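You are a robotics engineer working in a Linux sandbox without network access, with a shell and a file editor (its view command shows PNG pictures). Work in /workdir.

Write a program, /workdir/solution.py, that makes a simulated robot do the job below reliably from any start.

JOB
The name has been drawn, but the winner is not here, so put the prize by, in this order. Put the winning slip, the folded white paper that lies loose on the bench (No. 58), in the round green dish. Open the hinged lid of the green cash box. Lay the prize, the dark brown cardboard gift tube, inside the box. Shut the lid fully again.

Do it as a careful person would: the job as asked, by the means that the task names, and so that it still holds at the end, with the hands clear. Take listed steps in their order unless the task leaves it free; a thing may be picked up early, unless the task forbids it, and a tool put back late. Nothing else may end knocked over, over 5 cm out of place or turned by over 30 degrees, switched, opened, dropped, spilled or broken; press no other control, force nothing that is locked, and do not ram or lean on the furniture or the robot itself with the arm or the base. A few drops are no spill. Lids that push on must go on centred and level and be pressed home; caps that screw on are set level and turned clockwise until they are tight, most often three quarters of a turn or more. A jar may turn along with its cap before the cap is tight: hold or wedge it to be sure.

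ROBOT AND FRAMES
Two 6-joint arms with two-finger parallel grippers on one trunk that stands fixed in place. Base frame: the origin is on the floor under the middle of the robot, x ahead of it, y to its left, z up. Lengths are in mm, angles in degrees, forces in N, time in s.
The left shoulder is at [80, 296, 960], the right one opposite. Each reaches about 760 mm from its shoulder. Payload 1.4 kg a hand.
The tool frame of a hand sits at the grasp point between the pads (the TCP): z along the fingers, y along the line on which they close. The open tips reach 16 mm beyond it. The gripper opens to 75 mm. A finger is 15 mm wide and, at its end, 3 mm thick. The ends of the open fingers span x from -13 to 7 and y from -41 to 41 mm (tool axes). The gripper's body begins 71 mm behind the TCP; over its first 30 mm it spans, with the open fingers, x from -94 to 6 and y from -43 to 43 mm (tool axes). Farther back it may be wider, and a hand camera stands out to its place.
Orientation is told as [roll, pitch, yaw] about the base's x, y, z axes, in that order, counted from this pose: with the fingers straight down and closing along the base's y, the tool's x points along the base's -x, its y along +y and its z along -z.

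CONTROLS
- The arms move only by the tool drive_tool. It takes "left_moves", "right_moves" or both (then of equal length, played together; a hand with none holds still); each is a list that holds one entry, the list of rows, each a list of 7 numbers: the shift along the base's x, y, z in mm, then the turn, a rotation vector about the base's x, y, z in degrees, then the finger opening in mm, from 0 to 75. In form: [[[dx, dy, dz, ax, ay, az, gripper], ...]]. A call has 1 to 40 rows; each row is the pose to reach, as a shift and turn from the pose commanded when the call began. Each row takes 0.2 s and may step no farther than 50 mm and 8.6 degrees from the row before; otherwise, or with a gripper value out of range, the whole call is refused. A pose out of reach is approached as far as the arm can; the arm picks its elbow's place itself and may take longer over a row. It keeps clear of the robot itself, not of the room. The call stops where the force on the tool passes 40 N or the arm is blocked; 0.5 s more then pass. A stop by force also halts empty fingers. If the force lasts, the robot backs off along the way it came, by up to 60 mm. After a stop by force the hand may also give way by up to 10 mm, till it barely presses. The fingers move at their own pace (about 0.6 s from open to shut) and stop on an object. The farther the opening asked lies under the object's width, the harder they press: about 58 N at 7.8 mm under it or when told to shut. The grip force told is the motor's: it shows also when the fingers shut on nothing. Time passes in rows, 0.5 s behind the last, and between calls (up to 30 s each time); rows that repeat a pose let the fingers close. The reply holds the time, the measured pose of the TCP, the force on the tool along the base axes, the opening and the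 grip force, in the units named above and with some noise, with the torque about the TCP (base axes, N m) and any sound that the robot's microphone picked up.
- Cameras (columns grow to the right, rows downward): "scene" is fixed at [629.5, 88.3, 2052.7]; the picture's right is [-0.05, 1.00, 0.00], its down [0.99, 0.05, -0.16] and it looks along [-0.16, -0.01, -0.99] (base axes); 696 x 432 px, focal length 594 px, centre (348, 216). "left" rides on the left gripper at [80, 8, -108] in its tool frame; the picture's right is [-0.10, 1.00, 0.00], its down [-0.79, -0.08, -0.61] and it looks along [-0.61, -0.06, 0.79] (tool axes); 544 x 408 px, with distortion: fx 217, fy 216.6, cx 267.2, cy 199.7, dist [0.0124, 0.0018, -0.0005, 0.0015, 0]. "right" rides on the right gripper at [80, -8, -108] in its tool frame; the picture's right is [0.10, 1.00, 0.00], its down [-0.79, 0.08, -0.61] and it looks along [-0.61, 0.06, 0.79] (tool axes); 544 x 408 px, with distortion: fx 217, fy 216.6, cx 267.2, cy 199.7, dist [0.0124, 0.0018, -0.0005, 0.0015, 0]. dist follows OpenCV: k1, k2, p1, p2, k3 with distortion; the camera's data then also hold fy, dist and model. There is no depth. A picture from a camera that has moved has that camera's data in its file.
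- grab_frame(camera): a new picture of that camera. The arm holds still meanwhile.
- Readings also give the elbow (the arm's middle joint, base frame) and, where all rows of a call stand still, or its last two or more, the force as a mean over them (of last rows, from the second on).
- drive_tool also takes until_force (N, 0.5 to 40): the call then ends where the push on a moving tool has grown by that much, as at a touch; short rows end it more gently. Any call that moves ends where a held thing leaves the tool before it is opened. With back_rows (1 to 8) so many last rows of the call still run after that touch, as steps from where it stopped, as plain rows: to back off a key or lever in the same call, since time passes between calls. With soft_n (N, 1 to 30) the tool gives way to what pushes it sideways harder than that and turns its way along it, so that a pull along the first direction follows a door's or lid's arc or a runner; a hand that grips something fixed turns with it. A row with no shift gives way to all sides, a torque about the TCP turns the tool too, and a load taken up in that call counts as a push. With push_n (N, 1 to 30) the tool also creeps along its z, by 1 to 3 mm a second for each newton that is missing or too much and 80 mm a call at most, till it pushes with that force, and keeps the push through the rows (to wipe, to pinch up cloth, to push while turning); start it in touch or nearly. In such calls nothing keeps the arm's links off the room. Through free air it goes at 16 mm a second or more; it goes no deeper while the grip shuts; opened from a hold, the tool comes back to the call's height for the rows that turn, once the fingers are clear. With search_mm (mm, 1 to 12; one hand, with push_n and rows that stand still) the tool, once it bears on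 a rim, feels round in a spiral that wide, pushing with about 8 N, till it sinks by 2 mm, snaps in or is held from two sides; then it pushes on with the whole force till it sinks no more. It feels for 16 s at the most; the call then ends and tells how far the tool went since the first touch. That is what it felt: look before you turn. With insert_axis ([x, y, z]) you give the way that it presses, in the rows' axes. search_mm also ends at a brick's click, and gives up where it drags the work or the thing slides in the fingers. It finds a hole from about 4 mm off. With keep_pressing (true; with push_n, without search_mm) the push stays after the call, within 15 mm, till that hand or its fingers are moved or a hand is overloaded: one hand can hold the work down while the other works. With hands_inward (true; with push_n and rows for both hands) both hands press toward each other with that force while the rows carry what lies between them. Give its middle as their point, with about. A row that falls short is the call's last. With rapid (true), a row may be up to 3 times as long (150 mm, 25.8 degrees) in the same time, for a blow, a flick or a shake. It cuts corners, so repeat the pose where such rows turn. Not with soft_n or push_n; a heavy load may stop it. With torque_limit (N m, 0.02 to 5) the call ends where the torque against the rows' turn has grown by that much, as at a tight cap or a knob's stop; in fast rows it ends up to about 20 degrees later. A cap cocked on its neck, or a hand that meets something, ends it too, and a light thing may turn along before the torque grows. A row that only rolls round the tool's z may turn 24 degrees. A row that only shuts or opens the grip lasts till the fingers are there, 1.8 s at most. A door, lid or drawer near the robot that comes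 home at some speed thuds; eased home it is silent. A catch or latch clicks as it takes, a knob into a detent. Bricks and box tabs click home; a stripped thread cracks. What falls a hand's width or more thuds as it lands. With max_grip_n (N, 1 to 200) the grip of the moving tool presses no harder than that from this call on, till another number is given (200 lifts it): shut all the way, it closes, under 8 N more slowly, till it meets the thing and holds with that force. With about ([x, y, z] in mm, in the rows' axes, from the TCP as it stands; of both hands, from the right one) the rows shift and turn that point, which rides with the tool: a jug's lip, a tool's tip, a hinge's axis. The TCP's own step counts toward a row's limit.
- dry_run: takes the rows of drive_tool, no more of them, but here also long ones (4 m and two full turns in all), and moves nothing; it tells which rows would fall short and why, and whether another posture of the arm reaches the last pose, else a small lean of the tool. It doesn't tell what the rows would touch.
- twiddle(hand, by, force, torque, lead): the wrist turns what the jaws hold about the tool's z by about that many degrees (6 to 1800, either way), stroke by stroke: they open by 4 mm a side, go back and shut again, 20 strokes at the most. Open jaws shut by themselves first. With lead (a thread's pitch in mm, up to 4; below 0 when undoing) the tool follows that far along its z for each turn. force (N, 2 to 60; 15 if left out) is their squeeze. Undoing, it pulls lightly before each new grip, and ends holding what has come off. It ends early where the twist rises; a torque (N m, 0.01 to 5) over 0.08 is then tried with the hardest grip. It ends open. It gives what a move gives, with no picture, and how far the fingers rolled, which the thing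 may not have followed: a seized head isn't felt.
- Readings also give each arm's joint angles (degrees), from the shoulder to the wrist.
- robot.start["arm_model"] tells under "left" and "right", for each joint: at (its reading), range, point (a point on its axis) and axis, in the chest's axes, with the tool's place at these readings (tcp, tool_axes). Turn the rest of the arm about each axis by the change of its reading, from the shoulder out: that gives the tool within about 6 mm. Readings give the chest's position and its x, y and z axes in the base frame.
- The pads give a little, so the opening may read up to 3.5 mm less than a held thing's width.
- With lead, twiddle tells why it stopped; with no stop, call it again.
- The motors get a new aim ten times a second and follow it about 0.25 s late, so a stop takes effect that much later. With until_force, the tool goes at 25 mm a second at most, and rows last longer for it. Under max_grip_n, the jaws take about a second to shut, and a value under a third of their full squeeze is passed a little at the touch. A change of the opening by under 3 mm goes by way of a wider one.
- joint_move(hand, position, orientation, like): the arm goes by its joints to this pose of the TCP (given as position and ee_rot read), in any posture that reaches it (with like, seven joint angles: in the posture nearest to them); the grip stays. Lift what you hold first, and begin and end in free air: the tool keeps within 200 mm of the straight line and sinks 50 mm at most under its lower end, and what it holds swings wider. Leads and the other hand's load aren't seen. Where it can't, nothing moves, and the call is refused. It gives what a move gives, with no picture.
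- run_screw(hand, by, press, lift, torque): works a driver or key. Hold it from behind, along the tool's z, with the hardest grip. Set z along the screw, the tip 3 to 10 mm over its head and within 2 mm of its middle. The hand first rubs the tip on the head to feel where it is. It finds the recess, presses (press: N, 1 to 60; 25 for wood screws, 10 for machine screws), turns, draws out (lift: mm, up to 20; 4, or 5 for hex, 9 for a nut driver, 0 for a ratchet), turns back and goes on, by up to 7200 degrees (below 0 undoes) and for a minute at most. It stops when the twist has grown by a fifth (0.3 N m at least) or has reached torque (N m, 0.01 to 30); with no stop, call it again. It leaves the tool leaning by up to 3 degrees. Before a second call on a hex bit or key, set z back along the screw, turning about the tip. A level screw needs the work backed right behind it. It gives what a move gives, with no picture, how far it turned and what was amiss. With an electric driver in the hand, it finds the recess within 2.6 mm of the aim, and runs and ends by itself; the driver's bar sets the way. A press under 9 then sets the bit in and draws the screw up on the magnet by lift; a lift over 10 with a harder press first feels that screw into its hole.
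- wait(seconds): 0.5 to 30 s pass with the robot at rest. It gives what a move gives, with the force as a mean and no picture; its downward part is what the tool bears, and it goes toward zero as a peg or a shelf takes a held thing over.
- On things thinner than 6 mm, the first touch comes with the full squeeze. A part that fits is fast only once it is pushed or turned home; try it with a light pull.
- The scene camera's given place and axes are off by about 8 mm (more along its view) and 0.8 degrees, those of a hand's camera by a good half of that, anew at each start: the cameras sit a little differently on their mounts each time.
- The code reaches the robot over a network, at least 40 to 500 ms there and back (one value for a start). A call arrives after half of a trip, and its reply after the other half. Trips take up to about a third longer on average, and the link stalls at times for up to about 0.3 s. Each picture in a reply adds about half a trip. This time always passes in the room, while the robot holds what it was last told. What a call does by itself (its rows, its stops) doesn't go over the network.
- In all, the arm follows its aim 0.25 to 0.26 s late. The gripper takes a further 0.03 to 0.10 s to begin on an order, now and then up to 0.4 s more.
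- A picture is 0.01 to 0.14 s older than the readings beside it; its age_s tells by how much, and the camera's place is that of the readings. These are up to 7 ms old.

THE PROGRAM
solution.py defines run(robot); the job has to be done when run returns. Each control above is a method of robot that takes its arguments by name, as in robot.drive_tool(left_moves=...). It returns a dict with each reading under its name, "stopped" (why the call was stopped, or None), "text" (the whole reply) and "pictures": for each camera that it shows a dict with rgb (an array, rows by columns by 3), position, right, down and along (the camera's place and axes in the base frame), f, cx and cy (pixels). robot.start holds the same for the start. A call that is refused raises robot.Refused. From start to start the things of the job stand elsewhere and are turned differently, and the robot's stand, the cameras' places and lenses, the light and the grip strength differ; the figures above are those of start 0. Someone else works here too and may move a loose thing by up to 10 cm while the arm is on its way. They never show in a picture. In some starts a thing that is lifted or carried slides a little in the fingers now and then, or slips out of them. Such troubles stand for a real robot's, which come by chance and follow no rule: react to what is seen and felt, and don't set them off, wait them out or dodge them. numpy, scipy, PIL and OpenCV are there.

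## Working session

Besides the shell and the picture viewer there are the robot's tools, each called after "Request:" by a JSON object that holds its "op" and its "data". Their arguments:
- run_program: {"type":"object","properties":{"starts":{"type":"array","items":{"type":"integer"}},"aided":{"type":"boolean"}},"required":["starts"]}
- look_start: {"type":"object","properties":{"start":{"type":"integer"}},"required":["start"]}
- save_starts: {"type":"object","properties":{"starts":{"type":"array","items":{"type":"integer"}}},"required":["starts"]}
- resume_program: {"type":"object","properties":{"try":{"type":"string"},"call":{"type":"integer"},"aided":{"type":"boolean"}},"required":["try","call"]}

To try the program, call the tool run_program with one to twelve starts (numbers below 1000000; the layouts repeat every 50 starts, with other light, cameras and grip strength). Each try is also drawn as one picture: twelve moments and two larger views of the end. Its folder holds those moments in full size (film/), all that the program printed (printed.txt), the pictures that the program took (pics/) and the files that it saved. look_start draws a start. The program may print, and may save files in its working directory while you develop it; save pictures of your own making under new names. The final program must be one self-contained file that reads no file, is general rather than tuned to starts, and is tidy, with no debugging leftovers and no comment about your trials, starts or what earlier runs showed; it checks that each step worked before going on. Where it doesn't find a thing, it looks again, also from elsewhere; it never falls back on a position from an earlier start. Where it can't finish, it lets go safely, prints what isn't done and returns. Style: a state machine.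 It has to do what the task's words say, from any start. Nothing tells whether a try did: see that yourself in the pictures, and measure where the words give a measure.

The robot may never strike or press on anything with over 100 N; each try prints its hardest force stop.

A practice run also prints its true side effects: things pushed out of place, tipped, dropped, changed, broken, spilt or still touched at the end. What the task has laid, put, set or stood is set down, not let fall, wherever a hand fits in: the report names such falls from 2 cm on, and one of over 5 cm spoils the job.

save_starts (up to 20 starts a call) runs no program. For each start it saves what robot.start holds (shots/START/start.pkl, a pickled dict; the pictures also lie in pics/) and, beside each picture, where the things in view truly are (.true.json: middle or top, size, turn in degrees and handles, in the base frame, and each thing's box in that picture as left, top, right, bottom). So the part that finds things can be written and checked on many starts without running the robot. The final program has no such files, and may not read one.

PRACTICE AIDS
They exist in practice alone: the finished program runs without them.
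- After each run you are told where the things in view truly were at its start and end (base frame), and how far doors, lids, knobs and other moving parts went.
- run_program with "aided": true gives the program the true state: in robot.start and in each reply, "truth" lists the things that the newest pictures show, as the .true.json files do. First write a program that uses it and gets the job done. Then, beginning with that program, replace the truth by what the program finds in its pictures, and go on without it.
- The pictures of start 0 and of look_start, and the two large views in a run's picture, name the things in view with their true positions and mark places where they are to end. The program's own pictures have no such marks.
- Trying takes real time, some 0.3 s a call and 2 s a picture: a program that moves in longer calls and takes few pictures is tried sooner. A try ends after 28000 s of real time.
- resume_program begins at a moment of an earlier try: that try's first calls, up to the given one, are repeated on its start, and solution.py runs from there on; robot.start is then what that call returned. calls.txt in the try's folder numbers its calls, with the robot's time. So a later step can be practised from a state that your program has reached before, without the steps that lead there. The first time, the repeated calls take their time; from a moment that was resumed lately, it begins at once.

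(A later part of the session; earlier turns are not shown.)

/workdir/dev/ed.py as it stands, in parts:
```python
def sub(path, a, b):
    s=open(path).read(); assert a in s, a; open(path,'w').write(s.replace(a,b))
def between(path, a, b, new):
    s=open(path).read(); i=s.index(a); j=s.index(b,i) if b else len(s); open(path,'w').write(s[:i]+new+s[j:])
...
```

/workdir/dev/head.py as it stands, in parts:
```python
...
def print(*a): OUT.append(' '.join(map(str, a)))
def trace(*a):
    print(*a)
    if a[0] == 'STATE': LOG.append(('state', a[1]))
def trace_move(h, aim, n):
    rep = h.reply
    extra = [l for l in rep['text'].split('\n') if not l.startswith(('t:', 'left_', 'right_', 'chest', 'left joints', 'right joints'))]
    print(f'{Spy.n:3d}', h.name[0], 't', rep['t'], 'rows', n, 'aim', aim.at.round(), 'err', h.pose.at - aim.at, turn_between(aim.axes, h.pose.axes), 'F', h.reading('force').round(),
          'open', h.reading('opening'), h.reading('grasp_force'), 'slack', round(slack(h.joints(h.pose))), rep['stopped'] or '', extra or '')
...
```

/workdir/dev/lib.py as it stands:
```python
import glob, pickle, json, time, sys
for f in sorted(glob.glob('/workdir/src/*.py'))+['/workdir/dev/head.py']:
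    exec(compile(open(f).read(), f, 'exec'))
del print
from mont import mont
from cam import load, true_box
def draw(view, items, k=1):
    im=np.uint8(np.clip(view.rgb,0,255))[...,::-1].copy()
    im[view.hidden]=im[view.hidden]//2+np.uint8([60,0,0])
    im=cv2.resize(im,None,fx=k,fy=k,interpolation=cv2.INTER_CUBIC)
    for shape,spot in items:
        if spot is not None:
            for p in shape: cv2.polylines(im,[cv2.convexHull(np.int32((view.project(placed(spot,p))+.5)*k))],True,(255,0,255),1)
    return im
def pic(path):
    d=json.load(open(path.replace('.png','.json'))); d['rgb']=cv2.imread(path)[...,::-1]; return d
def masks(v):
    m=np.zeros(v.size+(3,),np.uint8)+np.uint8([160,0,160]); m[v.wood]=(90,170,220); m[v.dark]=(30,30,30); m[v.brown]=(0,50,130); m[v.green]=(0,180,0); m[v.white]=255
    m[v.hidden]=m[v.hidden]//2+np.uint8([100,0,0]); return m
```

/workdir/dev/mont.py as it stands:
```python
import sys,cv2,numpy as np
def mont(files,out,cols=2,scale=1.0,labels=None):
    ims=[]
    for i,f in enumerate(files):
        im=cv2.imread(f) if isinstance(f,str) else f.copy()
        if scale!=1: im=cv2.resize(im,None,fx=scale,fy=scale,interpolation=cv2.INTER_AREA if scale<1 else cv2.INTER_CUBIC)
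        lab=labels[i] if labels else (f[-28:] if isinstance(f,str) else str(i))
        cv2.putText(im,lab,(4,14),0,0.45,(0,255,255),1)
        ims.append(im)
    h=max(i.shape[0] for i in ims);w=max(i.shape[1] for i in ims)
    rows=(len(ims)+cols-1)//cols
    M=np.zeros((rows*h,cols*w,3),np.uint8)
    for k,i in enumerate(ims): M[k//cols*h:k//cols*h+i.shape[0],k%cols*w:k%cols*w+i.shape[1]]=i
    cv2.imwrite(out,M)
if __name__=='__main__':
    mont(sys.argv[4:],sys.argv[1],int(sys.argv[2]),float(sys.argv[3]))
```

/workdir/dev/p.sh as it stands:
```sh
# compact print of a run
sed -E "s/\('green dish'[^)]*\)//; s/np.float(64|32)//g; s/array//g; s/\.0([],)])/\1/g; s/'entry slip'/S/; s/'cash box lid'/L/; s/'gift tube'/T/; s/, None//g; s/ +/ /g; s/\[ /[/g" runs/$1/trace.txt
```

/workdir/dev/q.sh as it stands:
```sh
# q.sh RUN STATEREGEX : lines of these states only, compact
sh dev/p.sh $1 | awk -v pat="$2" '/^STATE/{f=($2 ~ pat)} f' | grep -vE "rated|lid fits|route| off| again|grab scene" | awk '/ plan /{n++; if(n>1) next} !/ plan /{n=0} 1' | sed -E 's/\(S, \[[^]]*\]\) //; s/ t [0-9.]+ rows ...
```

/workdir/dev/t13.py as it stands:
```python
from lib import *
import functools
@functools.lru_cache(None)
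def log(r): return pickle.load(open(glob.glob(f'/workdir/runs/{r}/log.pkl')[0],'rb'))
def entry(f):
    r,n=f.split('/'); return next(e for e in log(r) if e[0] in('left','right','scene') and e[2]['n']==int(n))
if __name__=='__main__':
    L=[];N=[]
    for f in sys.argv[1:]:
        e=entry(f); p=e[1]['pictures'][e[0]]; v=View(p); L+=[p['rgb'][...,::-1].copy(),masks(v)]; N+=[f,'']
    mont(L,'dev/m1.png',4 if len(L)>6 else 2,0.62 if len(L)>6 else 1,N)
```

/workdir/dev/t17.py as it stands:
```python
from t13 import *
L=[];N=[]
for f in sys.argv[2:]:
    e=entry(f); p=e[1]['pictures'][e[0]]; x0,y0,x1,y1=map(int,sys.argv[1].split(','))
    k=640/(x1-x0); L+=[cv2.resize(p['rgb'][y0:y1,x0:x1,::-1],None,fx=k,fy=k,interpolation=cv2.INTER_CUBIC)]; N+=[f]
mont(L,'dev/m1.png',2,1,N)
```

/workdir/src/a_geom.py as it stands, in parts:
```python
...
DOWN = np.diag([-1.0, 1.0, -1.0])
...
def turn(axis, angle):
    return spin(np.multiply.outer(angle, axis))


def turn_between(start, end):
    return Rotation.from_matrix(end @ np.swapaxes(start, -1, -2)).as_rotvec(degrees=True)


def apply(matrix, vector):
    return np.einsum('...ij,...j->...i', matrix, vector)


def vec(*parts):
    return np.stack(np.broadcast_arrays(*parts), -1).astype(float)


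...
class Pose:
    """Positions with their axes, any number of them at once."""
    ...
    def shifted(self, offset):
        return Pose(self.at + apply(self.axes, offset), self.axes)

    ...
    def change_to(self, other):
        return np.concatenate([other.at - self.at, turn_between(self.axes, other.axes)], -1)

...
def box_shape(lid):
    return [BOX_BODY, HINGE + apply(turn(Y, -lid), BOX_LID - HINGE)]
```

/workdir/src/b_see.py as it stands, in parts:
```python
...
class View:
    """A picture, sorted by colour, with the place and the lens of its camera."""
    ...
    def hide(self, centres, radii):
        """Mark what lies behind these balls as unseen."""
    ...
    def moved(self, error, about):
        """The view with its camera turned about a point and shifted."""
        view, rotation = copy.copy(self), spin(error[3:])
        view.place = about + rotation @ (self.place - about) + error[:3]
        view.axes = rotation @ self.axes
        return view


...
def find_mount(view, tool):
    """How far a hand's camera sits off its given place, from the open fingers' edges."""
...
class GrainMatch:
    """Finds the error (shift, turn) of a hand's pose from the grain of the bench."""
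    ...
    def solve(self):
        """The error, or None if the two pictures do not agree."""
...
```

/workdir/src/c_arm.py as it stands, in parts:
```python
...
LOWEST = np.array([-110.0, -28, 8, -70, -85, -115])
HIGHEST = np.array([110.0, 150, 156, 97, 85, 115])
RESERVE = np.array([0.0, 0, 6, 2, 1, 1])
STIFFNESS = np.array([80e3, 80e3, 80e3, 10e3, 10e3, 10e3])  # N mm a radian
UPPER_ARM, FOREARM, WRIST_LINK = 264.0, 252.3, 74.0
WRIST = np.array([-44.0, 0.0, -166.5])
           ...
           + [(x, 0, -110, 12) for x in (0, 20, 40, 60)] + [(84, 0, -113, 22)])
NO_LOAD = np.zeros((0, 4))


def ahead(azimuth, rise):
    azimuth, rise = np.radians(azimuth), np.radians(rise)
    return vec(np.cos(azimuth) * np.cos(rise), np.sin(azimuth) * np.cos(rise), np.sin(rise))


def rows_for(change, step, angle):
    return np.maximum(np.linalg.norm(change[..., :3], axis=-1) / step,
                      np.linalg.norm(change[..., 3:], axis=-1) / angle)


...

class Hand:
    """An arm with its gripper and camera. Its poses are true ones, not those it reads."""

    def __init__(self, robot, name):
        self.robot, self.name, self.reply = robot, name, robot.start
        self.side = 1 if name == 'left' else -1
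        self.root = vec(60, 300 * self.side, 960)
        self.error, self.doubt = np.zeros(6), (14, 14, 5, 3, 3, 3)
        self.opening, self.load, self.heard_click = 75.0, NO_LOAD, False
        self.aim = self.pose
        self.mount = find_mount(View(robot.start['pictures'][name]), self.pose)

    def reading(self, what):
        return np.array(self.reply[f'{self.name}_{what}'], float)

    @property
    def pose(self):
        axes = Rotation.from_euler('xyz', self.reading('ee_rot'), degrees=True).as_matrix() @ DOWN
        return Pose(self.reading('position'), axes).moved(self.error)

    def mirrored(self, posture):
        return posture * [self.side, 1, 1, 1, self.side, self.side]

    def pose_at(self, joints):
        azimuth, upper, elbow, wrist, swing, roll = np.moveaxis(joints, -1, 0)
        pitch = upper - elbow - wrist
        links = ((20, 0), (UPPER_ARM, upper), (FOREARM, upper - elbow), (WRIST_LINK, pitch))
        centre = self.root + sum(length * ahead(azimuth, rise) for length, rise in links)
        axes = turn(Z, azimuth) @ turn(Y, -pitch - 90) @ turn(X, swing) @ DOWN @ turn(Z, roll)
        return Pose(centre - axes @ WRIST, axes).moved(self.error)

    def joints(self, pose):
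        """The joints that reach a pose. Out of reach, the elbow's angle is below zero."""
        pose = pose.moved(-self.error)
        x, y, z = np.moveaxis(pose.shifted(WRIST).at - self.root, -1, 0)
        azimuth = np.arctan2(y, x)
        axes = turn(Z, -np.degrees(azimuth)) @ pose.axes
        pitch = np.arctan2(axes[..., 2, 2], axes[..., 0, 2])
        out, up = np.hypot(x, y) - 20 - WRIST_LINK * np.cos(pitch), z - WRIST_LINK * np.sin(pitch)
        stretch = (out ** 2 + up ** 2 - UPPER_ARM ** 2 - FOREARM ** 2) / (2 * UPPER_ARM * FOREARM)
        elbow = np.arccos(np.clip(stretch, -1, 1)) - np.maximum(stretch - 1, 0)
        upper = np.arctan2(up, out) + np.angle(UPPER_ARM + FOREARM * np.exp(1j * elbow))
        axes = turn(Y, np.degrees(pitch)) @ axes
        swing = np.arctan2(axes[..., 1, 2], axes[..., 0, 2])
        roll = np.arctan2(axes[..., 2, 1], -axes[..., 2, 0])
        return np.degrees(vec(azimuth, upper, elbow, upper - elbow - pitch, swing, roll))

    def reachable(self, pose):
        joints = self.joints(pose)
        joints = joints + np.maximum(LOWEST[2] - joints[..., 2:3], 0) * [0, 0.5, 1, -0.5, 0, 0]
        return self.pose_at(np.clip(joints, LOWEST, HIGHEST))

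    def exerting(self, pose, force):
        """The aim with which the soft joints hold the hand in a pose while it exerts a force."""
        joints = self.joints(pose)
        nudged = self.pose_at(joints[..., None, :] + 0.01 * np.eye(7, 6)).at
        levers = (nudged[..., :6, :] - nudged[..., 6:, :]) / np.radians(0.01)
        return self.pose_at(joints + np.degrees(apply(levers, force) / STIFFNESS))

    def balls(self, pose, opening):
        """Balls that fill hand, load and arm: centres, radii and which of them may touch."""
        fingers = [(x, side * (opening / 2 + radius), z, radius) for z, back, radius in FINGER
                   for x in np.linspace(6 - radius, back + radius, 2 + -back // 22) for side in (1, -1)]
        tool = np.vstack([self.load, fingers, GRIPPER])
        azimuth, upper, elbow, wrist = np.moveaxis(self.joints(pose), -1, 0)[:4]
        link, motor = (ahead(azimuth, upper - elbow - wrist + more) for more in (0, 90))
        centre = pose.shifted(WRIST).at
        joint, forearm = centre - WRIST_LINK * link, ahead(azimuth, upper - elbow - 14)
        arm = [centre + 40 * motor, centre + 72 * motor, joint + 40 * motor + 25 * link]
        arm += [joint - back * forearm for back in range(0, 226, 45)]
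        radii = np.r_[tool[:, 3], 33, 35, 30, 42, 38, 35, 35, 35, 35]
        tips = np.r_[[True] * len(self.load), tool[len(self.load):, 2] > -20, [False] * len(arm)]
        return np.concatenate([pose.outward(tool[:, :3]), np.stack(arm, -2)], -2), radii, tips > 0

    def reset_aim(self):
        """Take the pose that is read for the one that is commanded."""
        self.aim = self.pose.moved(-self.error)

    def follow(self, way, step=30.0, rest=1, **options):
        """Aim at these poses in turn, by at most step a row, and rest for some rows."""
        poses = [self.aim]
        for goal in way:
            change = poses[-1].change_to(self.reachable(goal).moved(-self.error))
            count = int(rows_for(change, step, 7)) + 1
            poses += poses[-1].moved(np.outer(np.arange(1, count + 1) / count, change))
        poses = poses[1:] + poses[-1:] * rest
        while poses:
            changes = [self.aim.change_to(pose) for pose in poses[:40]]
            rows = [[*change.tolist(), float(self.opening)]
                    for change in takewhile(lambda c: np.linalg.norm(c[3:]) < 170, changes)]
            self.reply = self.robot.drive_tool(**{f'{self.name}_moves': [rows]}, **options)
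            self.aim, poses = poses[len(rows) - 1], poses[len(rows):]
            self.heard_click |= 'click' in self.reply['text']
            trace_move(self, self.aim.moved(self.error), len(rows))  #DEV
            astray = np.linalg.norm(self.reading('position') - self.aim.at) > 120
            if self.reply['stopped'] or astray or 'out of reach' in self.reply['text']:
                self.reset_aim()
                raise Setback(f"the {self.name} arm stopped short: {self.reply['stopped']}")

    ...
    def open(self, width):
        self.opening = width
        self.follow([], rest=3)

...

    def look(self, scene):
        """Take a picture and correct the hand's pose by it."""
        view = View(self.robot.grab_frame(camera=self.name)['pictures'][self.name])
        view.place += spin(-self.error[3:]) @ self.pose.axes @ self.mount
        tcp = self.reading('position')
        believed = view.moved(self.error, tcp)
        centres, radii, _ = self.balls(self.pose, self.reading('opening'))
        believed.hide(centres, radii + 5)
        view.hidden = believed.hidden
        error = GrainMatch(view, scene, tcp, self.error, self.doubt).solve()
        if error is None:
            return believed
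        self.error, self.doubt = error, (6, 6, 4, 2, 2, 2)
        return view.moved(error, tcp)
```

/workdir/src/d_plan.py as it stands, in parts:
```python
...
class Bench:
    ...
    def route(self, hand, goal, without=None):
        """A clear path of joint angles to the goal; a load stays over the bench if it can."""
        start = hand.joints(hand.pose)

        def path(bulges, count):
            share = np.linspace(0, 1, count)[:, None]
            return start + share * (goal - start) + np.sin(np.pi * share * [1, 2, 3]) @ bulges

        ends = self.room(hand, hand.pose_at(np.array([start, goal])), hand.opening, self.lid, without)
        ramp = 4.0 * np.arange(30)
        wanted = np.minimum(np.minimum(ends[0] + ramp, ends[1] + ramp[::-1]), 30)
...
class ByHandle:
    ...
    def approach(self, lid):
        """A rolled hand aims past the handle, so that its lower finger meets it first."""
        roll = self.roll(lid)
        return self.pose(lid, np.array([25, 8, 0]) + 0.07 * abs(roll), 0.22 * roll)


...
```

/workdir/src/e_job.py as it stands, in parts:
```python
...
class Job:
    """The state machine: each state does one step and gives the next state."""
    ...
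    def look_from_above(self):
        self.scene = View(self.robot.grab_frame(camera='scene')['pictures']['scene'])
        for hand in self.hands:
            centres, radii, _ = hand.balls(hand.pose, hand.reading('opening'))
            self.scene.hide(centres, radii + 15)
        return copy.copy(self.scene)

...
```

```bash
cd /workdir && cp -r src dev/src_020 && cat dev/ed.py && python3 - <<'EOF'
import sys; sys.path.insert(0,'/workdir/dev')
from ed import *
sub(A,"""    return Rotation.from_matrix(end @ np.swapaxes(start, -1, -2)).as_rotvec(degrees=True)
""","""    matrices = end @ np.swapaxes(start, -1, -2)
    vectors = Rotation.from_matrix(matrices.reshape(-1, 3, 3)).as_rotvec(degrees=True)
    return vectors.reshape(matrices.shape[:-1])
""")
between(C,"class Hand:","    def balls(self, pose, opening):",'''class Hand:
    """An arm with its gripper and camera. Poses are true ones; aims are in terms of its readings."""

    def __init__(self, robot, name):
        self.robot, self.name, self.reply = robot, name, robot.start
        self.side = 1 if name == 'left' else -1
        self.root = vec(60, 300 * self.side, 960)
        self.joint_error, self.pose_error, self.doubt = np.zeros(6), np.zeros(6), FIRST_DOUBT
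        self.opening, self.load, self.heard_click = 75.0, NO_LOAD, False
        self.aim = self.read_pose
        self.mount = find_mount(View(robot.start['pictures'][name]), self.read_pose)

    def reading(self, what):
        return np.array(self.reply[f'{self.name}_{what}'], float)

    @property
    def read_pose(self):
        axes = Rotation.from_euler('xyz', self.reading('ee_rot'), degrees=True).as_matrix()
        return Pose(self.reading('position'), axes @ DOWN)

    @property
    def posture(self):
        return inverse(self.root, self.read_pose)

    @property
    def pose(self):
        return self.pose_at(self.posture)

    def mirrored(self, posture):
        return posture * [self.side, 1, 1, 1, self.side, self.side]

    def pose_at(self, joints):
        return forward(self.root, joints + self.joint_error).moved(self.pose_error)

    def joints(self, pose):
        return inverse(self.root, pose.moved(-self.pose_error)) - self.joint_error

    def aim_for(self, pose):
        """The aim within reach that comes nearest to a pose."""
        joints = self.joints(pose)
        joints += max(LOWEST[2] - joints[2], 0) * np.array([0, 0.5, 1, -0.5, 0, 0])
        return forward(self.root, np.clip(joints, LOWEST, HIGHEST))

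    def levers(self, joints):
        """How the hand shifts and turns for a degree of each joint."""
        joints = joints[..., None, :]
        return self.pose_at(joints).change_to(self.pose_at(joints + 0.01 * np.eye(6))) / 0.01

    def exerting(self, pose, force):
        """Where to aim so that the soft joints hold the hand in a pose while it exerts a force."""
        joints = self.joints(pose)
        return self.pose_at(joints + apply(self.levers(joints)[..., :3], force) / STIFFNESS)

''')
sub(C,"STIFFNESS = np.array([80e3, 80e3, 80e3, 10e3, 10e3, 10e3])  # N mm a radian","STIFFNESS = np.array([80e3, 80e3, 80e3, 10e3, 10e3, 10e3]) * np.radians(1) ** 2")
sub(C,"NO_LOAD = np.zeros((0, 4))\n","""NO_LOAD = np.zeros((0, 4))
# Covariances of the six joints' errors and of the shift and turn that remain against the scene.
FIRST_DOUBT = np.diag([0.4, 0.3, 0.3, 2, 1.5, 2, 13, 13, 2, 0.4, 0.4, 0.4]) ** 2
FRESH_DOUBT = np.diag([0, 0, 0, 0, 0, 0, 1.5, 1.5, 1, 0.35, 0.35, 0.35]) ** 2
""")
sub(C,"def rows_for(change",'''def forward(root, joints):
    """The pose that an arm reaches with these joints."""
    azimuth, upper, elbow, wrist, swing, roll = np.moveaxis(joints, -1, 0)
    pitch = upper - elbow - wrist
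    links = ((20, 0), (UPPER_ARM, upper), (FOREARM, upper - elbow), (WRIST_LINK, pitch))
    centre = root + sum(length * ahead(azimuth, rise) for length, rise in links)
    axes = turn(Z, azimuth) @ turn(Y, -pitch - 90) @ turn(X, swing) @ DOWN @ turn(Z, roll)
    return Pose(centre - axes @ WRIST, axes)


def inverse(root, pose):
    """The joints that reach a pose. Out of reach, the elbow's angle is below zero."""
    x, y, z = np.moveaxis(pose.shifted(WRIST).at - root, -1, 0)
    azimuth = np.arctan2(y, x)
    axes = turn(Z, -np.degrees(azimuth)) @ pose.axes
    pitch = np.arctan2(axes[..., 2, 2], axes[..., 0, 2])
    out, up = np.hypot(x, y) - 20 - WRIST_LINK * np.cos(pitch), z - WRIST_LINK * np.sin(pitch)
    stretch = (out ** 2 + up ** 2 - UPPER_ARM ** 2 - FOREARM ** 2) / (2 * UPPER_ARM * FOREARM)
    elbow = np.arccos(np.clip(stretch, -1, 1)) - np.maximum(stretch - 1, 0)
    upper = np.arctan2(up, out) + np.angle(UPPER_ARM + FOREARM * np.exp(1j * elbow))
    axes = turn(Y, np.degrees(pitch)) @ axes
    swing = np.arctan2(axes[..., 1, 2], axes[..., 0, 2])
    roll = np.arctan2(axes[..., 2, 1], -axes[..., 2, 0])
    return np.degrees(vec(azimuth, upper, elbow, upper - elbow - pitch, swing, roll))


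def rows_for(change''')
between(C,"    def reset_aim(self):","    def follow(self",'''    def reset_aim(self):
        """Take the pose that is read for the one that is commanded."""
        self.aim = self.read_pose

''')
sub(C,"self.reachable(goal).moved(-self.error)","self.aim_for(goal)")
sub(C,"trace_move(self, self.aim.moved(self.error), len(rows))","trace_move(self, self.pose_at(inverse(self.root, self.aim)), len(rows))")
between(C,"    def look(self, scene):",None,'''    def look(self, scene):
        """Take a picture and learn from it where the hand truly is."""
        view = View(self.robot.grab_frame(camera=self.name)['pictures'][self.name])
        read = self.read_pose
        view.place += read.axes @ self.mount
        believed = view.moved(read.change_to(self.pose), read.at)
        centres, radii, _ = self.balls(self.pose, self.reading('opening'))
        believed.hide(centres, radii + 5)
        view.hidden = believed.hidden
        effect = np.vstack([self.levers(self.posture), np.eye(6)]).T
        doubt = self.doubt + FRESH_DOUBT
        scatter = effect @ doubt @ effect.T
        spread = np.maximum(1.2 * np.sqrt(scatter.diagonal()), (6, 6, 4, 2, 2, 2))
        error = GrainMatch(view, scene, read.at, read.change_to(self.pose), spread).solve()
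        if error is None:
            return believed
        trace('   surprise', self.pose.change_to(read.moved(error)))  #DEV
        gain = doubt @ effect.T @ np.linalg.inv(scatter)
        correction = gain @ self.pose.change_to(read.moved(error))
        self.joint_error += correction[:6]
        self.pose_error += correction[6:]
        self.doubt = doubt - gain @ effect @ doubt
        return view.moved(error, read.at)
''')
import re
for p in (D,E):
    s=open(p).read().replace("hand.joints(hand.pose)","hand.posture"); open(p,'w').write(s)
EOF
grep -n "\.error" src/*.py dev/head.py
cat > dev/t32.py <<'EOF'
from t13 import *
import lib
lib.trace=lambda *a:print(*a) if a[0]=='   surprise' else 0
Lg=log(sys.argv[1]); stop=int(sys.argv[2])
class Fake:
    def grab_frame(s,camera): return s.next
r=Fake(); r.start=Lg[0][1]; j=Job(r)
for e in Lg:
    if e[0] in('left','right','scene'):
        for h in j.hands: h.reply=e[2]['hands'][h.name]['reply']; h.load=e[2]['hands'][h.name]['load']
        r.next=e[1]
        if e[0]=='scene': j.look_from_above(); continue
        h=j.hands[e[0]=='right']; v=h.look(j.scene); print(e[2]['n'],e[0],h.joint_error,h.pose_error)
        if e[2]['n']==stop:
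            H=[vec([-4,4,-4,4]*2,[-40]*4+[40]*4,[82,82,90,90]*2)]
            cv2.imwrite('/workdir/dev/m1.png',draw(v,[(box_shape(0)+H,e[2]['spots']['box'])],2)); print(h.read_pose.change_to(h.pose)); break
EOF
cd dev; python3 t32.py 020_start58 43
```

```text
def sub(path, a, b):
    s=open(path).read(); assert a in s, a; open(path,'w').write(s.replace(a,b))
def between(path, a, b, new):
    s=open(path).read(); i=s.index(a); j=s.index(b,i) if b else len(s); open(path,'w').write(s[:i]+new+s[j:])
A,B,C,D,E=['/workdir/src/'+n+'.py' for n in ('a_geom','b_see','c_arm','d_plan','e_job')]
   surprise [ -6.3 -25.6  -4.4  -0.9  -0.2   2.6]
2 left [-0.  -0.2  0.2 -0.7  0.2 -2.6] [ -8.3 -23.4  -3.1  -0.   -0.2   0.2]
   surprise [ -6.2 -11.    3.9   4.9  -2.5  -4.1]
5 right [-0.2  0.1 -0.1 -3.5  1.6  4.7] [-17.2 -22.8  -0.4   0.5  -0.3  -0.2]
   surprise [-2.9 -2.1 -3.5 -0.8  0.  -0.3]
9 right [ 0.1 -0.3 -0.1 -3.6  1.7  5.3] [-19.1 -27.4  -1.2  -0.2  -0.7  -0.3]
   surprise [-0.2  1.8  2.1  0.3  0.1  0.4]
16 right [ 0.2 -0.3 -0.1 -3.5  1.7  5.5] [-18.4 -26.3   0.8   0.1  -0.8   0.3]
   surprise [ 0.2 -1.2  0.  -0.1 -0.  -0.2]
23 right [ 0.2 -0.3 -0.1 -3.5  1.7  5.6] [-18.2 -27.5   0.8  -0.   -0.8   0. ]
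   surprise [-4.1  0.9  1.1 -0.2  0.2  0.1]
27 left [-0.  -0.1  0.2 -0.7  0.3 -2.8] [-12.1 -22.5  -2.6  -0.1  -0.    0.1]
43 right [ 0.2 -0.3 -0.1 -3.5  1.7  5.6] [-18.2 -27.5   0.8  -0.   -0.8   0. ]
[-20.7 -20.8   9.    2.3   2.1  -0. ]
```

View /workdir/dev/m1.png

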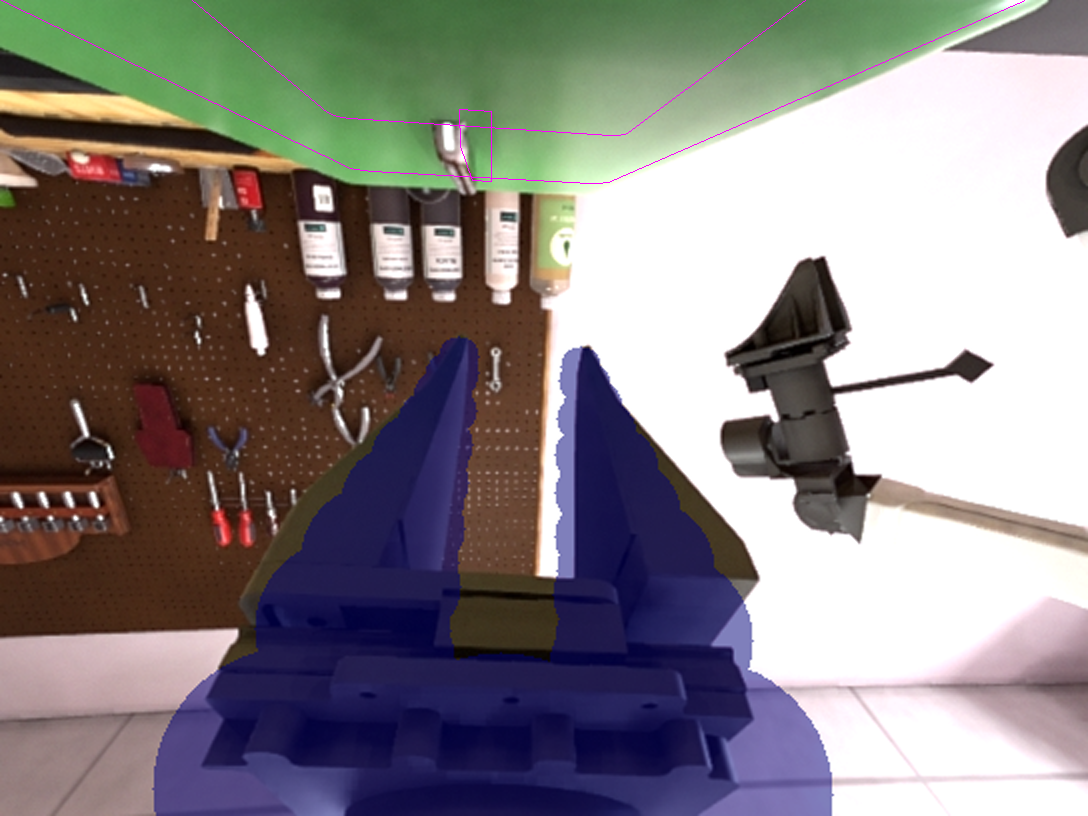

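```bash
cd /workdir && python3 - <<'EOF'
import sys; sys.path.insert(0,'/workdir/dev')
from ed import *
sub(D,"np.array([25, 8, 0]) + 0.07","np.array([25, 8, -4]) + 0.07")
EOF
for s in 55 54; do sh dev/p.sh 020_start$s | awk '/^STATE make_room/{exit} /^STATE plan_slip/{f=1} f' | grep -vE "rated|lid fits|route| off|match" | sed -E 's/\(L, .*//; s/ t [0-9.]+ rows/ n/' | awk '/ plan /{n++; if(n>1) next} !/ plan /{n=0} 1'| cut -c1-190; done; grep STATE runs/020_start61/trace.txt | cut -c7- | tr '\n' ' '
```

```text
STATE plan_slip
 plan ['right', (0, 0)] [14.6 0. 0. 0. 0. -2.9 0. 0. -0. -62.9 0.7 0. ] 13.9 14.0
STATE pick
 10 r n 29 aim [424. -83. 1002.] err [1.3 -2. 2.5] [0. -0.4 0.1] F [-5. -3. -4.] open 46.3 0.1 slack 7 
 11 grab right (S, [432, -80, 918]) 
 seen [437.9 -86.1 160.3] planned [425.2 -81.8 -19.4]
 12 r n 4 aim [437. -87. 974.] err [0. 0.7 6. ] [0.1 -0.9 -0. ] F [-0. 0. 1.] open 46.3 0.1 slack 13 
 13 r n 5 aim [437. -88. 938.] err [0.2 0.8 4.4] [-0.2 -0.8 -0.2] F [-1. 0. 1.] open 46.3 0.0 slack 20 
 14 r n 3 aim [437. -88. 928.] err [-0.2 0.6 2.2] [-0.1 -0.3 0. ] F [0. 1. 2.] open 46.3 0.0 slack 23 
 15 r n 4 aim [437. -88. 928.] err [1.4 0.8 2.1] [0.3 -0.7 -0.1] F [-0. 1. -0.] open 1.6 32.5 slack 23 
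 16 r n 8 aim [437. -87. 1002.] err [-0.4 -0.5 1.8] [0.3 -0.4 0.2] F [-9. -5. -6.] open 1.6 32.8 slack 6 
STATE lay
 plan ['right', (0,)] [14.6 0. -0. -0. -65.2 -0. 0. ] 14.0 14.5
 17 r n 27 aim [453. -177. 1008.] err [0.2 -0.3 -1.2] [-0.2 -0.1 0.8] F [-3. -1. -2.] open 1.6 32.6 slack 8 
 18 grab right (S, [449, -162, 1004]) 
 dish again [453.3 -178.8 117.1] [454.2 -176.1 2.3]
 19 r n 3 aim [453. -177. 993.] err [0.5 0.9 -2.6] [-0.1 0.7 0.4] F [7. 2. 3.] open 1.6 32.1 slack 11 
 20 r n 4 aim [453. -178. 971.] err [-0.3 0.8 -3.3] [-0.2 0.8 0.5] F [6. 2. 1.] open 1.6 33.0 slack 18 
 21 r n 3 aim [453. -178. 951.] err [0.9 0.7 -1.6] [-0.2 0.6 0.5] F [4. 1. 2.] open 1.6 32.5 slack 22 
 22 r n 3 aim [452. -177. 940.] err [0.5 0.2 -3. ] [-0.3 0.6 0.5] F [5. 1. 2.] open 1.6 32.6 slack 25 
 23 r n 3 aim [452. -177. 940.] err [0.5 -0.1 -3. ] [-0.4 0.5 0.4] F [2. 1. -0.] open 61.7 0.0 slack 25 
 24 r n 7 aim [453. -177. 1008.] err [-1.4 -0.5 1.9] [0.2 -0.5 -0.1] F [-4. -2. -2.] open 61.7 0.1 slack 8 
 25 grab right (S, [439, -141, 930]) 
STATE survey
 26 r n 22 aim [179. -449. 1041.] err [4. 0.2 0.7] [-0.2 -0.5 0.4] F [-0. -1. -0.] open 61.7 0.1 slack 11 
 27 grab scene (S, [439, -141, 930]) 
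 spots {'box': ([616.3, 155.3, 175. ]), 'dish': ([455.9, -175.6, -21.4]), 'tube': ([505.6, 331.4, -3.8]), 'slip': ([438.8, -155.2, 112.8])} 0.0
STATE choose
STATE plan_slip
 plan ['right', (180, 180)] [26.9 0. 0. 0. 0. -1.1 0. 0. -0. -57.6 0.2 0. ] 13.6 14.3
STATE pick
 10 r n 28 aim [477. -69. 1001.] err [1. -1.2 2.5] [0.8 -0.6 -0.2] F [-3. -2. -2.] open 45.9 0.0 slack 8 
 11 grab right (S, [482, -80, 918]) 
 seen [478.9 -66.3 161.2] planned [478.4 -66. 339.1]
 12 r n 4 aim [478. -69. 973.] err [-0.4 -1.5 2.1] [0.1 -0.1 -0.4] F [-8. -3. -3.] open 45.9 0.1 slack 12 
 13 r n 5 aim [478. -68. 941.] err [1.1 -1.7 3.3] [-0. -0. -0.3] F [2. 1. 2.] open 45.9 0.1 slack 19 
 14 r n 3 aim [477. -68. 928.] err [0.3 -1.8 0. ] [-0.3 0.4 -0.2] F [8. 2. 2.] open 45.9 0.0 slack 23 
 15 r n 4 aim [477. -68. 928.] err [2.4 -0.1 -1.1] [-0.1 -0.2 -0.2] F [4. 1. 0.] open 1.4 29.8 slack 24 
 16 r n 8 aim [478. -69. 1001.] err [-2.1 -1.5 2.3] [0.1 -0.5 0. ] F [-8. -2. -4.] open 1.4 29.8 slack 5 
STATE lay
 plan ['right', (180,)] [26.9 0. -0. -0. -63. 0.5 0. ] 13.6 15.0
 17 r n 37 aim [501. -171. 1007.] err [-0.2 1. 1.4] [-0.1 -0.7 -0.2] F [5. 2. 3.] open 1.4 29.0 slack 14 
 18 grab right (S, [507, -174, 1007]) 
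 dish again [501.6 -171.9 78.8] [503.6 -168.9 -173.9]
 19 r n 3 aim [501. -171. 992.] err [-0.8 0.1 -5.8] [-0.6 0.8 -0.1] F [3. 0. 0.] open 1.4 29.7 slack 19 
 20 r n 3 aim [502. -171. 973.] err [-1.9 -0.2 -5.1] [-0.5 0.4 -0.2] F [6. 1. 2.] open 1.4 30.1 slack 25 
 21 r n 4 aim [503. -170. 953.] err [0.3 -0.8 2.9] [-0.2 -0.5 -0.5] F [2. 0. 2.] open 1.4 29.5 slack 29 
 22 r n 3 aim [501. -170. 935.] err [1.2 -0.3 6.8] [-0.1 -0.8 -0.3] F [0. 0. 1.] open 1.4 29.4 slack 31 
 23 r n 3 aim [501. -170. 935.] err [-0.1 0.9 5.6] [0.2 -0.5 -0.1] F [-0. 0. 2.] open 62.8 0.1 slack 31 
 24 r n 8 aim [501. -171. 1007.] err [-0.5 -0.1 2.1] [0.2 -0.4 0.1] F [-6. -2. -2.] open 62.8 0.0 slack 15 
 25 grab right (S, [492, -153, 1008]) 
 26 r n 4 aim [501. -172. 1007.] err [-1.2 0.1 1.3] [0.1 0. -0. ] F [-1. 0. 0.] open 0.0 0.2 slack 15 
STATE survey
 27 r n 30 aim [173. -422. 1043.] err [1.9 0.6 -1.9] [-0.5 -0.6 0.1] F [1. 1. 0.] open 0.0 0.5 slack 11 
 28 grab scene (S, [500, -166, 922]) 
 spots {'box': ([555., 115., 178.]), 'dish': ([502.6, -172.5, 32.6]), 'tube': ([451.6, 356.9, 78.6]), 'slip': ([496.1, -154.1, 147.5])} 0.0
STATE choose
get_ready survey choose plan_slip pick lay survey choose make_room open_lid survey choose plan_tube pick lay survey choose shut_lid survey choose shut_lid survey choose shut_lid survey choose shut_lid survey choose 
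```

```bash
cd /workdir && python3 dev/t17.py 120,40,420,300 020_start54/11 020_start54/18 020_start54/25 020_start55/11 020_start55/18 020_start55/25; sh dev/q.sh 020_start61 '_lid' | head -90
```

```text
STATE open_lid
 plan ['right', 'ByHandle', -90] [30. 80. 1.7 11. ] -95.4 -93.3
 28 l n 29 aim [472. 142. 1003.] err [-0.4 -1.8 3.8] [0.2 -0.2 -0.2] F [-1. -2. 1.] open 59.9 0.1 slack 20 
 29 grab left (L, -0, [651, 56, 964]) (T, [453, 329, 930], 108)
 match [31. -11. -21.6 0.2 4.3 1.5] agreement 0.93 14115
 31 l n 2 aim [490. 135. 995.] err [-2. 0. -1.1] [-0.3 0.1 0. ] F [-3. 1. -0.] open 59.9 0.0 slack 21 
 32 l n 3 aim [506. 130. 990.] err [-3.1 1. -2.2] [-0.4 0.7 0.1] F [-3. 2. -0.] open 59.9 0.0 slack 24 
 33 l n 2 aim [514. 126. 988.] err [-3.3 1.2 -4.1] [-0.1 0.9 0.1] F [-2. 2. -0.] open 59.9 0.1 slack 25 
 34 l n 26 aim [610. 90. 1131.] err [-0.9 -0. -3.6] [0.7 0.7 -0.2] F [-6. 2. 2.] open 59.9 0.5 slack 6 
 35 l n 3 aim [610. 90. 1131.] err [-0.6 0.1 -3.5] [0.6 0.9 -0.2] F [-3. 1. 1.] open 40.0 0.2 slack 6 
 36 l n 4 aim [610. 90. 1131.] err [2.2 -1.1 -9.4] [1.1 2. -0.1] F [-3. 1. 0.] open 13.2 13.1 slack 7 
 37 l n 16 aim [713. 52. 1127.] err [-3.6 1.6 4.6] [-0.3 -0.2 -0.2] F [-7. 2. -2.] open 12.2 17.2 slack 26 
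 38 l n 3 aim [713. 52. 1127.] err [-1.6 1.6 5. ] [-0.1 -0.4 0.2] F [-2. 0. -1.] open 59.9 0.0 slack 27 
 39 l n 5 aim [672. 67. 1138.] err [1.8 -1.2 -7. ] [0.2 0.9 0.2] F [6. -2. 2.] open 59.9 0.1 slack 27 
STATE shut_lid
 plan ['right', 'ByHandle', -90] [30. 80. -0. 11.] -99.4 -97.3
 62 l n 28 aim [676. 64. 1138.] err [-2.4 1.2 1.7] [-0.4 0.3 0.1] F [-1. 1. 0.] open 59.3 0.1 slack 30 
 63 grab left (L, 105, [652, 55, 964]) (T, [576, 84, 934], 92)
 match [10.7 2.3 -17. 6.3 4.3 0.2] agreement -0.12 1218
 65 l n 4 aim [694. 57. 1133.] err [-2.4 0.5 5.4] [-0.6 -0.7 0.1] F [-6. 4. -3.] open 59.3 0.0 slack 30 
 66 l n 4 aim [712. 51. 1123.] err [-4.6 0.4 6.9] [-0.5 -0.3 0.1] F [-10. 4. -2.] open 59.3 0.3 slack 25 
 67 l n 3 aim [721. 49. 1120.] err [-3.8 -0.6 6.2] [-0.4 -0.3 0.1] F [-10. 4. -2.] open 59.7 0.2 slack 21 
 68 l n 3 aim [721. 49. 1120.] err [-4.2 -0.8 6.1] [-0.1 -0.1 0.1] F [-0. -0. 3.] open 44.7 0.1 slack 20 
 69 l n 4 aim [721. 49. 1120.] err [-2.9 -0.9 7.8] [0.2 -0.6 0. ] F [1. -1. 3.] open 16.8 15.5 slack 20 
 70 l n 16 aim [614. 87. 1131.] err [0.2 -1.9 2.1] [1.5 0.4 -0.1] F [-1. 2. 3.] open 17.7 16.7 slack 6 
 71 l n 3 aim [614. 87. 1131.] err [-1.5 0.2 5.2] [0.6 -0.6 -0.1] F [-2. 0. 2.] open 60.4 0.1 slack 5 
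 72 l n 23 aim [519. 123. 1024.] err [0.5 0.3 -0.3] [0.3 -0. -0.2] F [1. -0. 2.] open 60.4 0.0 slack 30 
 73 l n 5 aim [476. 139. 1021.] err [2.5 -1. 1.3] [0.2 -0.4 -0. ] F [4. -1. 0.] open 60.4 0.1 slack 26 
STATE shut_lid
 plan ['right', 'ByHandle', -90] [30. 80. -0. 11.] -99.6 -97.5
 76 l n 25 aim [661. 23. 1138.] err [-2.7 2.3 1.6] [0.4 0. 0.1] F [-6. 2. -2.] open 60.4 0.1 slack 20 
 77 grab left (L, 105, [652, 55, 964]) (T, [577, 84, 934], 92)
 79 l n 4 aim [679. 16. 1133.] err [-2.4 1.8 5.9] [0.1 -0.8 0.1] F [-9. 4. -3.] open 60.4 0.0 slack 20 
 80 l n 4 aim [697. 9. 1123.] err [-2.8 2.1 6.7] [0.3 -0.8 -0.1] F [-9. 4. -2.] open 60.7 0.0 slack 20 
 81 l n 2 aim [704. 6. 1120.] err [-3. 2.2 6.3] [0. -0.7 0. ] F [-9. 4. -1.] open 60.7 0.2 slack 19 
 82 l n 3 aim [704. 6. 1120.] err [-2.6 1.9 4.9] [0.3 -0. 0. ] F [-2. 1. 1.] open 39.8 0.0 slack 19 
 83 l n 4 aim [704. 6. 1120.] err [-2.8 1.6 6.8] [0.6 -0.5 -0.2] F [-6. 3. -0.] open 18.4 8.5 slack 20 
 84 l n 16 aim [599. 46. 1132.] err [-0.5 -0.9 0.3] [2.5 -0.1 -0.1] F [-2. 2. 2.] open 18.8 17.6 slack 5 
 85 l n 3 aim [599. 46. 1132.] err [-1.5 0.5 3.4] [0.5 -0.3 -0.2] F [-2. -0. 2.] open 59.4 0.0 slack 4 
 86 l n 23 aim [504. 81. 1025.] err [-0.1 -0.8 -0.7] [0. 0.2 -0. ] F [1. -1. 2.] open 59.4 0.0 slack 19 
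 87 l n 5 aim [461. 97. 1021.] err [1.6 -1.3 0.5] [-0.3 -0. -0.1] F [3. -1. 0.] open 59.4 0.0 slack 19 
STATE shut_lid
 plan ['right', 'ByHandle', -90] [30. 80. 0. 11.] -100.2 -98.2
 90 l n 25 aim [661. 23. 1138.] err [-4. 2.1 1.7] [0.4 0.3 0. ] F [-5. 3. -2.] open 59.4 0.0 slack 20 
 91 grab left (L, 105, [652, 55, 964]) (T, [577, 84, 934], 92)
 93 l n 4 aim [679. 16. 1133.] err [-2.1 1.6 5.2] [0. -0.6 0. ] F [-10. 4. -3.] open 59.4 0.1 slack 20 
 94 l n 4 aim [697. 9. 1124.] err [-3.7 1.6 6.5] [0.3 -0.5 0.1] F [-10. 3. -3.] open 59.7 0.1 slack 20 
 95 l n 2 aim [705. 6. 1120.] err [-3.2 1. 5.7] [0.6 -0.5 0.1] F [-9. 3. -2.] open 59.7 0.3 slack 20 
 96 l n 3 aim [705. 6. 1120.] err [-3.5 1.2 4.7] [0.6 -0.1 -0.1] F [-5. 3. 0.] open 40.4 0.1 slack 20 
 97 l n 4 aim [705. 6. 1120.] err [-3.4 1.1 6.4] [1. -0.7 -0.3] F [-7. 4. -0.] open 17.7 13.5 slack 20 
 98 l n 16 aim [599. 46. 1132.] err [-0.3 -1.2 0.4] [2.6 -0.2 -0.3] F [-1. 2. 3.] open 18.7 17.0 slack 5 
 99 l n 3 aim [599. 46. 1132.] err [-0.8 0.8 3.4] [0.6 -0.2 -0.1] F [-2. 0. 2.] open 60.0 0.1 slack 4 
100 l n 23 aim [504. 81. 1025.] err [0.4 -1.2 0.3] [0.1 0.2 0.1] F [2. -2. 1.] open 60.0 0.1 slack 19 
101 l n 5 aim [462. 97. 1021.] err [2.1 -1.5 1.2] [-0.3 -0.1 -0. ] F [3. -2. 0.] open 60.0 0.1 slack 19 
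STATE shut_lid
 plan ['right', 'ByHandle', -90] [30. 80. -0.7 11. ] -100.6 -98.5
104 l n 28 aim [661. 23. 1138.] err [-3. 1.7 1.1] [0. 0.5 0. ] F [-6. 3. -1.] open 60.0 0.0 slack 30 
105 grab left (L, 105, [652, 55, 964]) (T, [577, 84, 934], 92)
 match [20.8 -6.7 -17.3 1.8 2.4 1.8] agreement 0.98 2223
107 l n 2 aim [679. 16. 1133.] err [-4.3 -1.1 5.5] [-0.5 -0.6 0.1] F [-6. 4. -2.] open 60.0 0.1 slack 27 
108 l n 4 aim [699. 11. 1123.] err [-3.3 -0.1 5.9] [-0.9 -0.9 0.2] F [-8. 4. -3.] open 60.0 0.0 slack 25 
109 l n 2 aim [705. 8. 1121.] err [-2.9 0.1 5.7] [-0.9 -0.6 0.2] F [-8. 5. -3.] open 60.0 0.0 slack 20 
110 l n 3 aim [705. 8. 1121.] err [-2.7 0. 5.8] [-0.4 -0.5 0.1] F [-2. 0. 1.] open 43.4 4.4 slack 19 
111 l n 4 aim [705. 8. 1121.] err [-2. -0.2 11.1] [-0.6 -1.6 0.1] F [-1. 0. 1.] open 13.7 11.6 slack 19 
112 l n 16 aim [599. 46. 1131.] err [0.6 -0.4 0.5] [1.2 0.7 0.4] F [-0. 1. 2.] open 14.3 15.2 slack 10 
113 l n 3 aim [599. 46. 1131.] err [-0.5 0.8 3.7] [0.4 0.1 0.2] F [0. 1. 1.] open 60.5 0.0 slack 9 
114 l n 23 aim [505. 80. 1023.] err [-2.7 1.4 -19.1] [1.7 3.1 -0.1] F [4. -1. -3.] open 60.6 1.5 slack 29 
115 l n 5 aim [462. 97. 1021.] err [1.7 -0.9 0.2] [-0.1 -0.2 -0.3] F [3. -1. 0.] open 60.7 0.0 slack 28 ['heard: click']
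```

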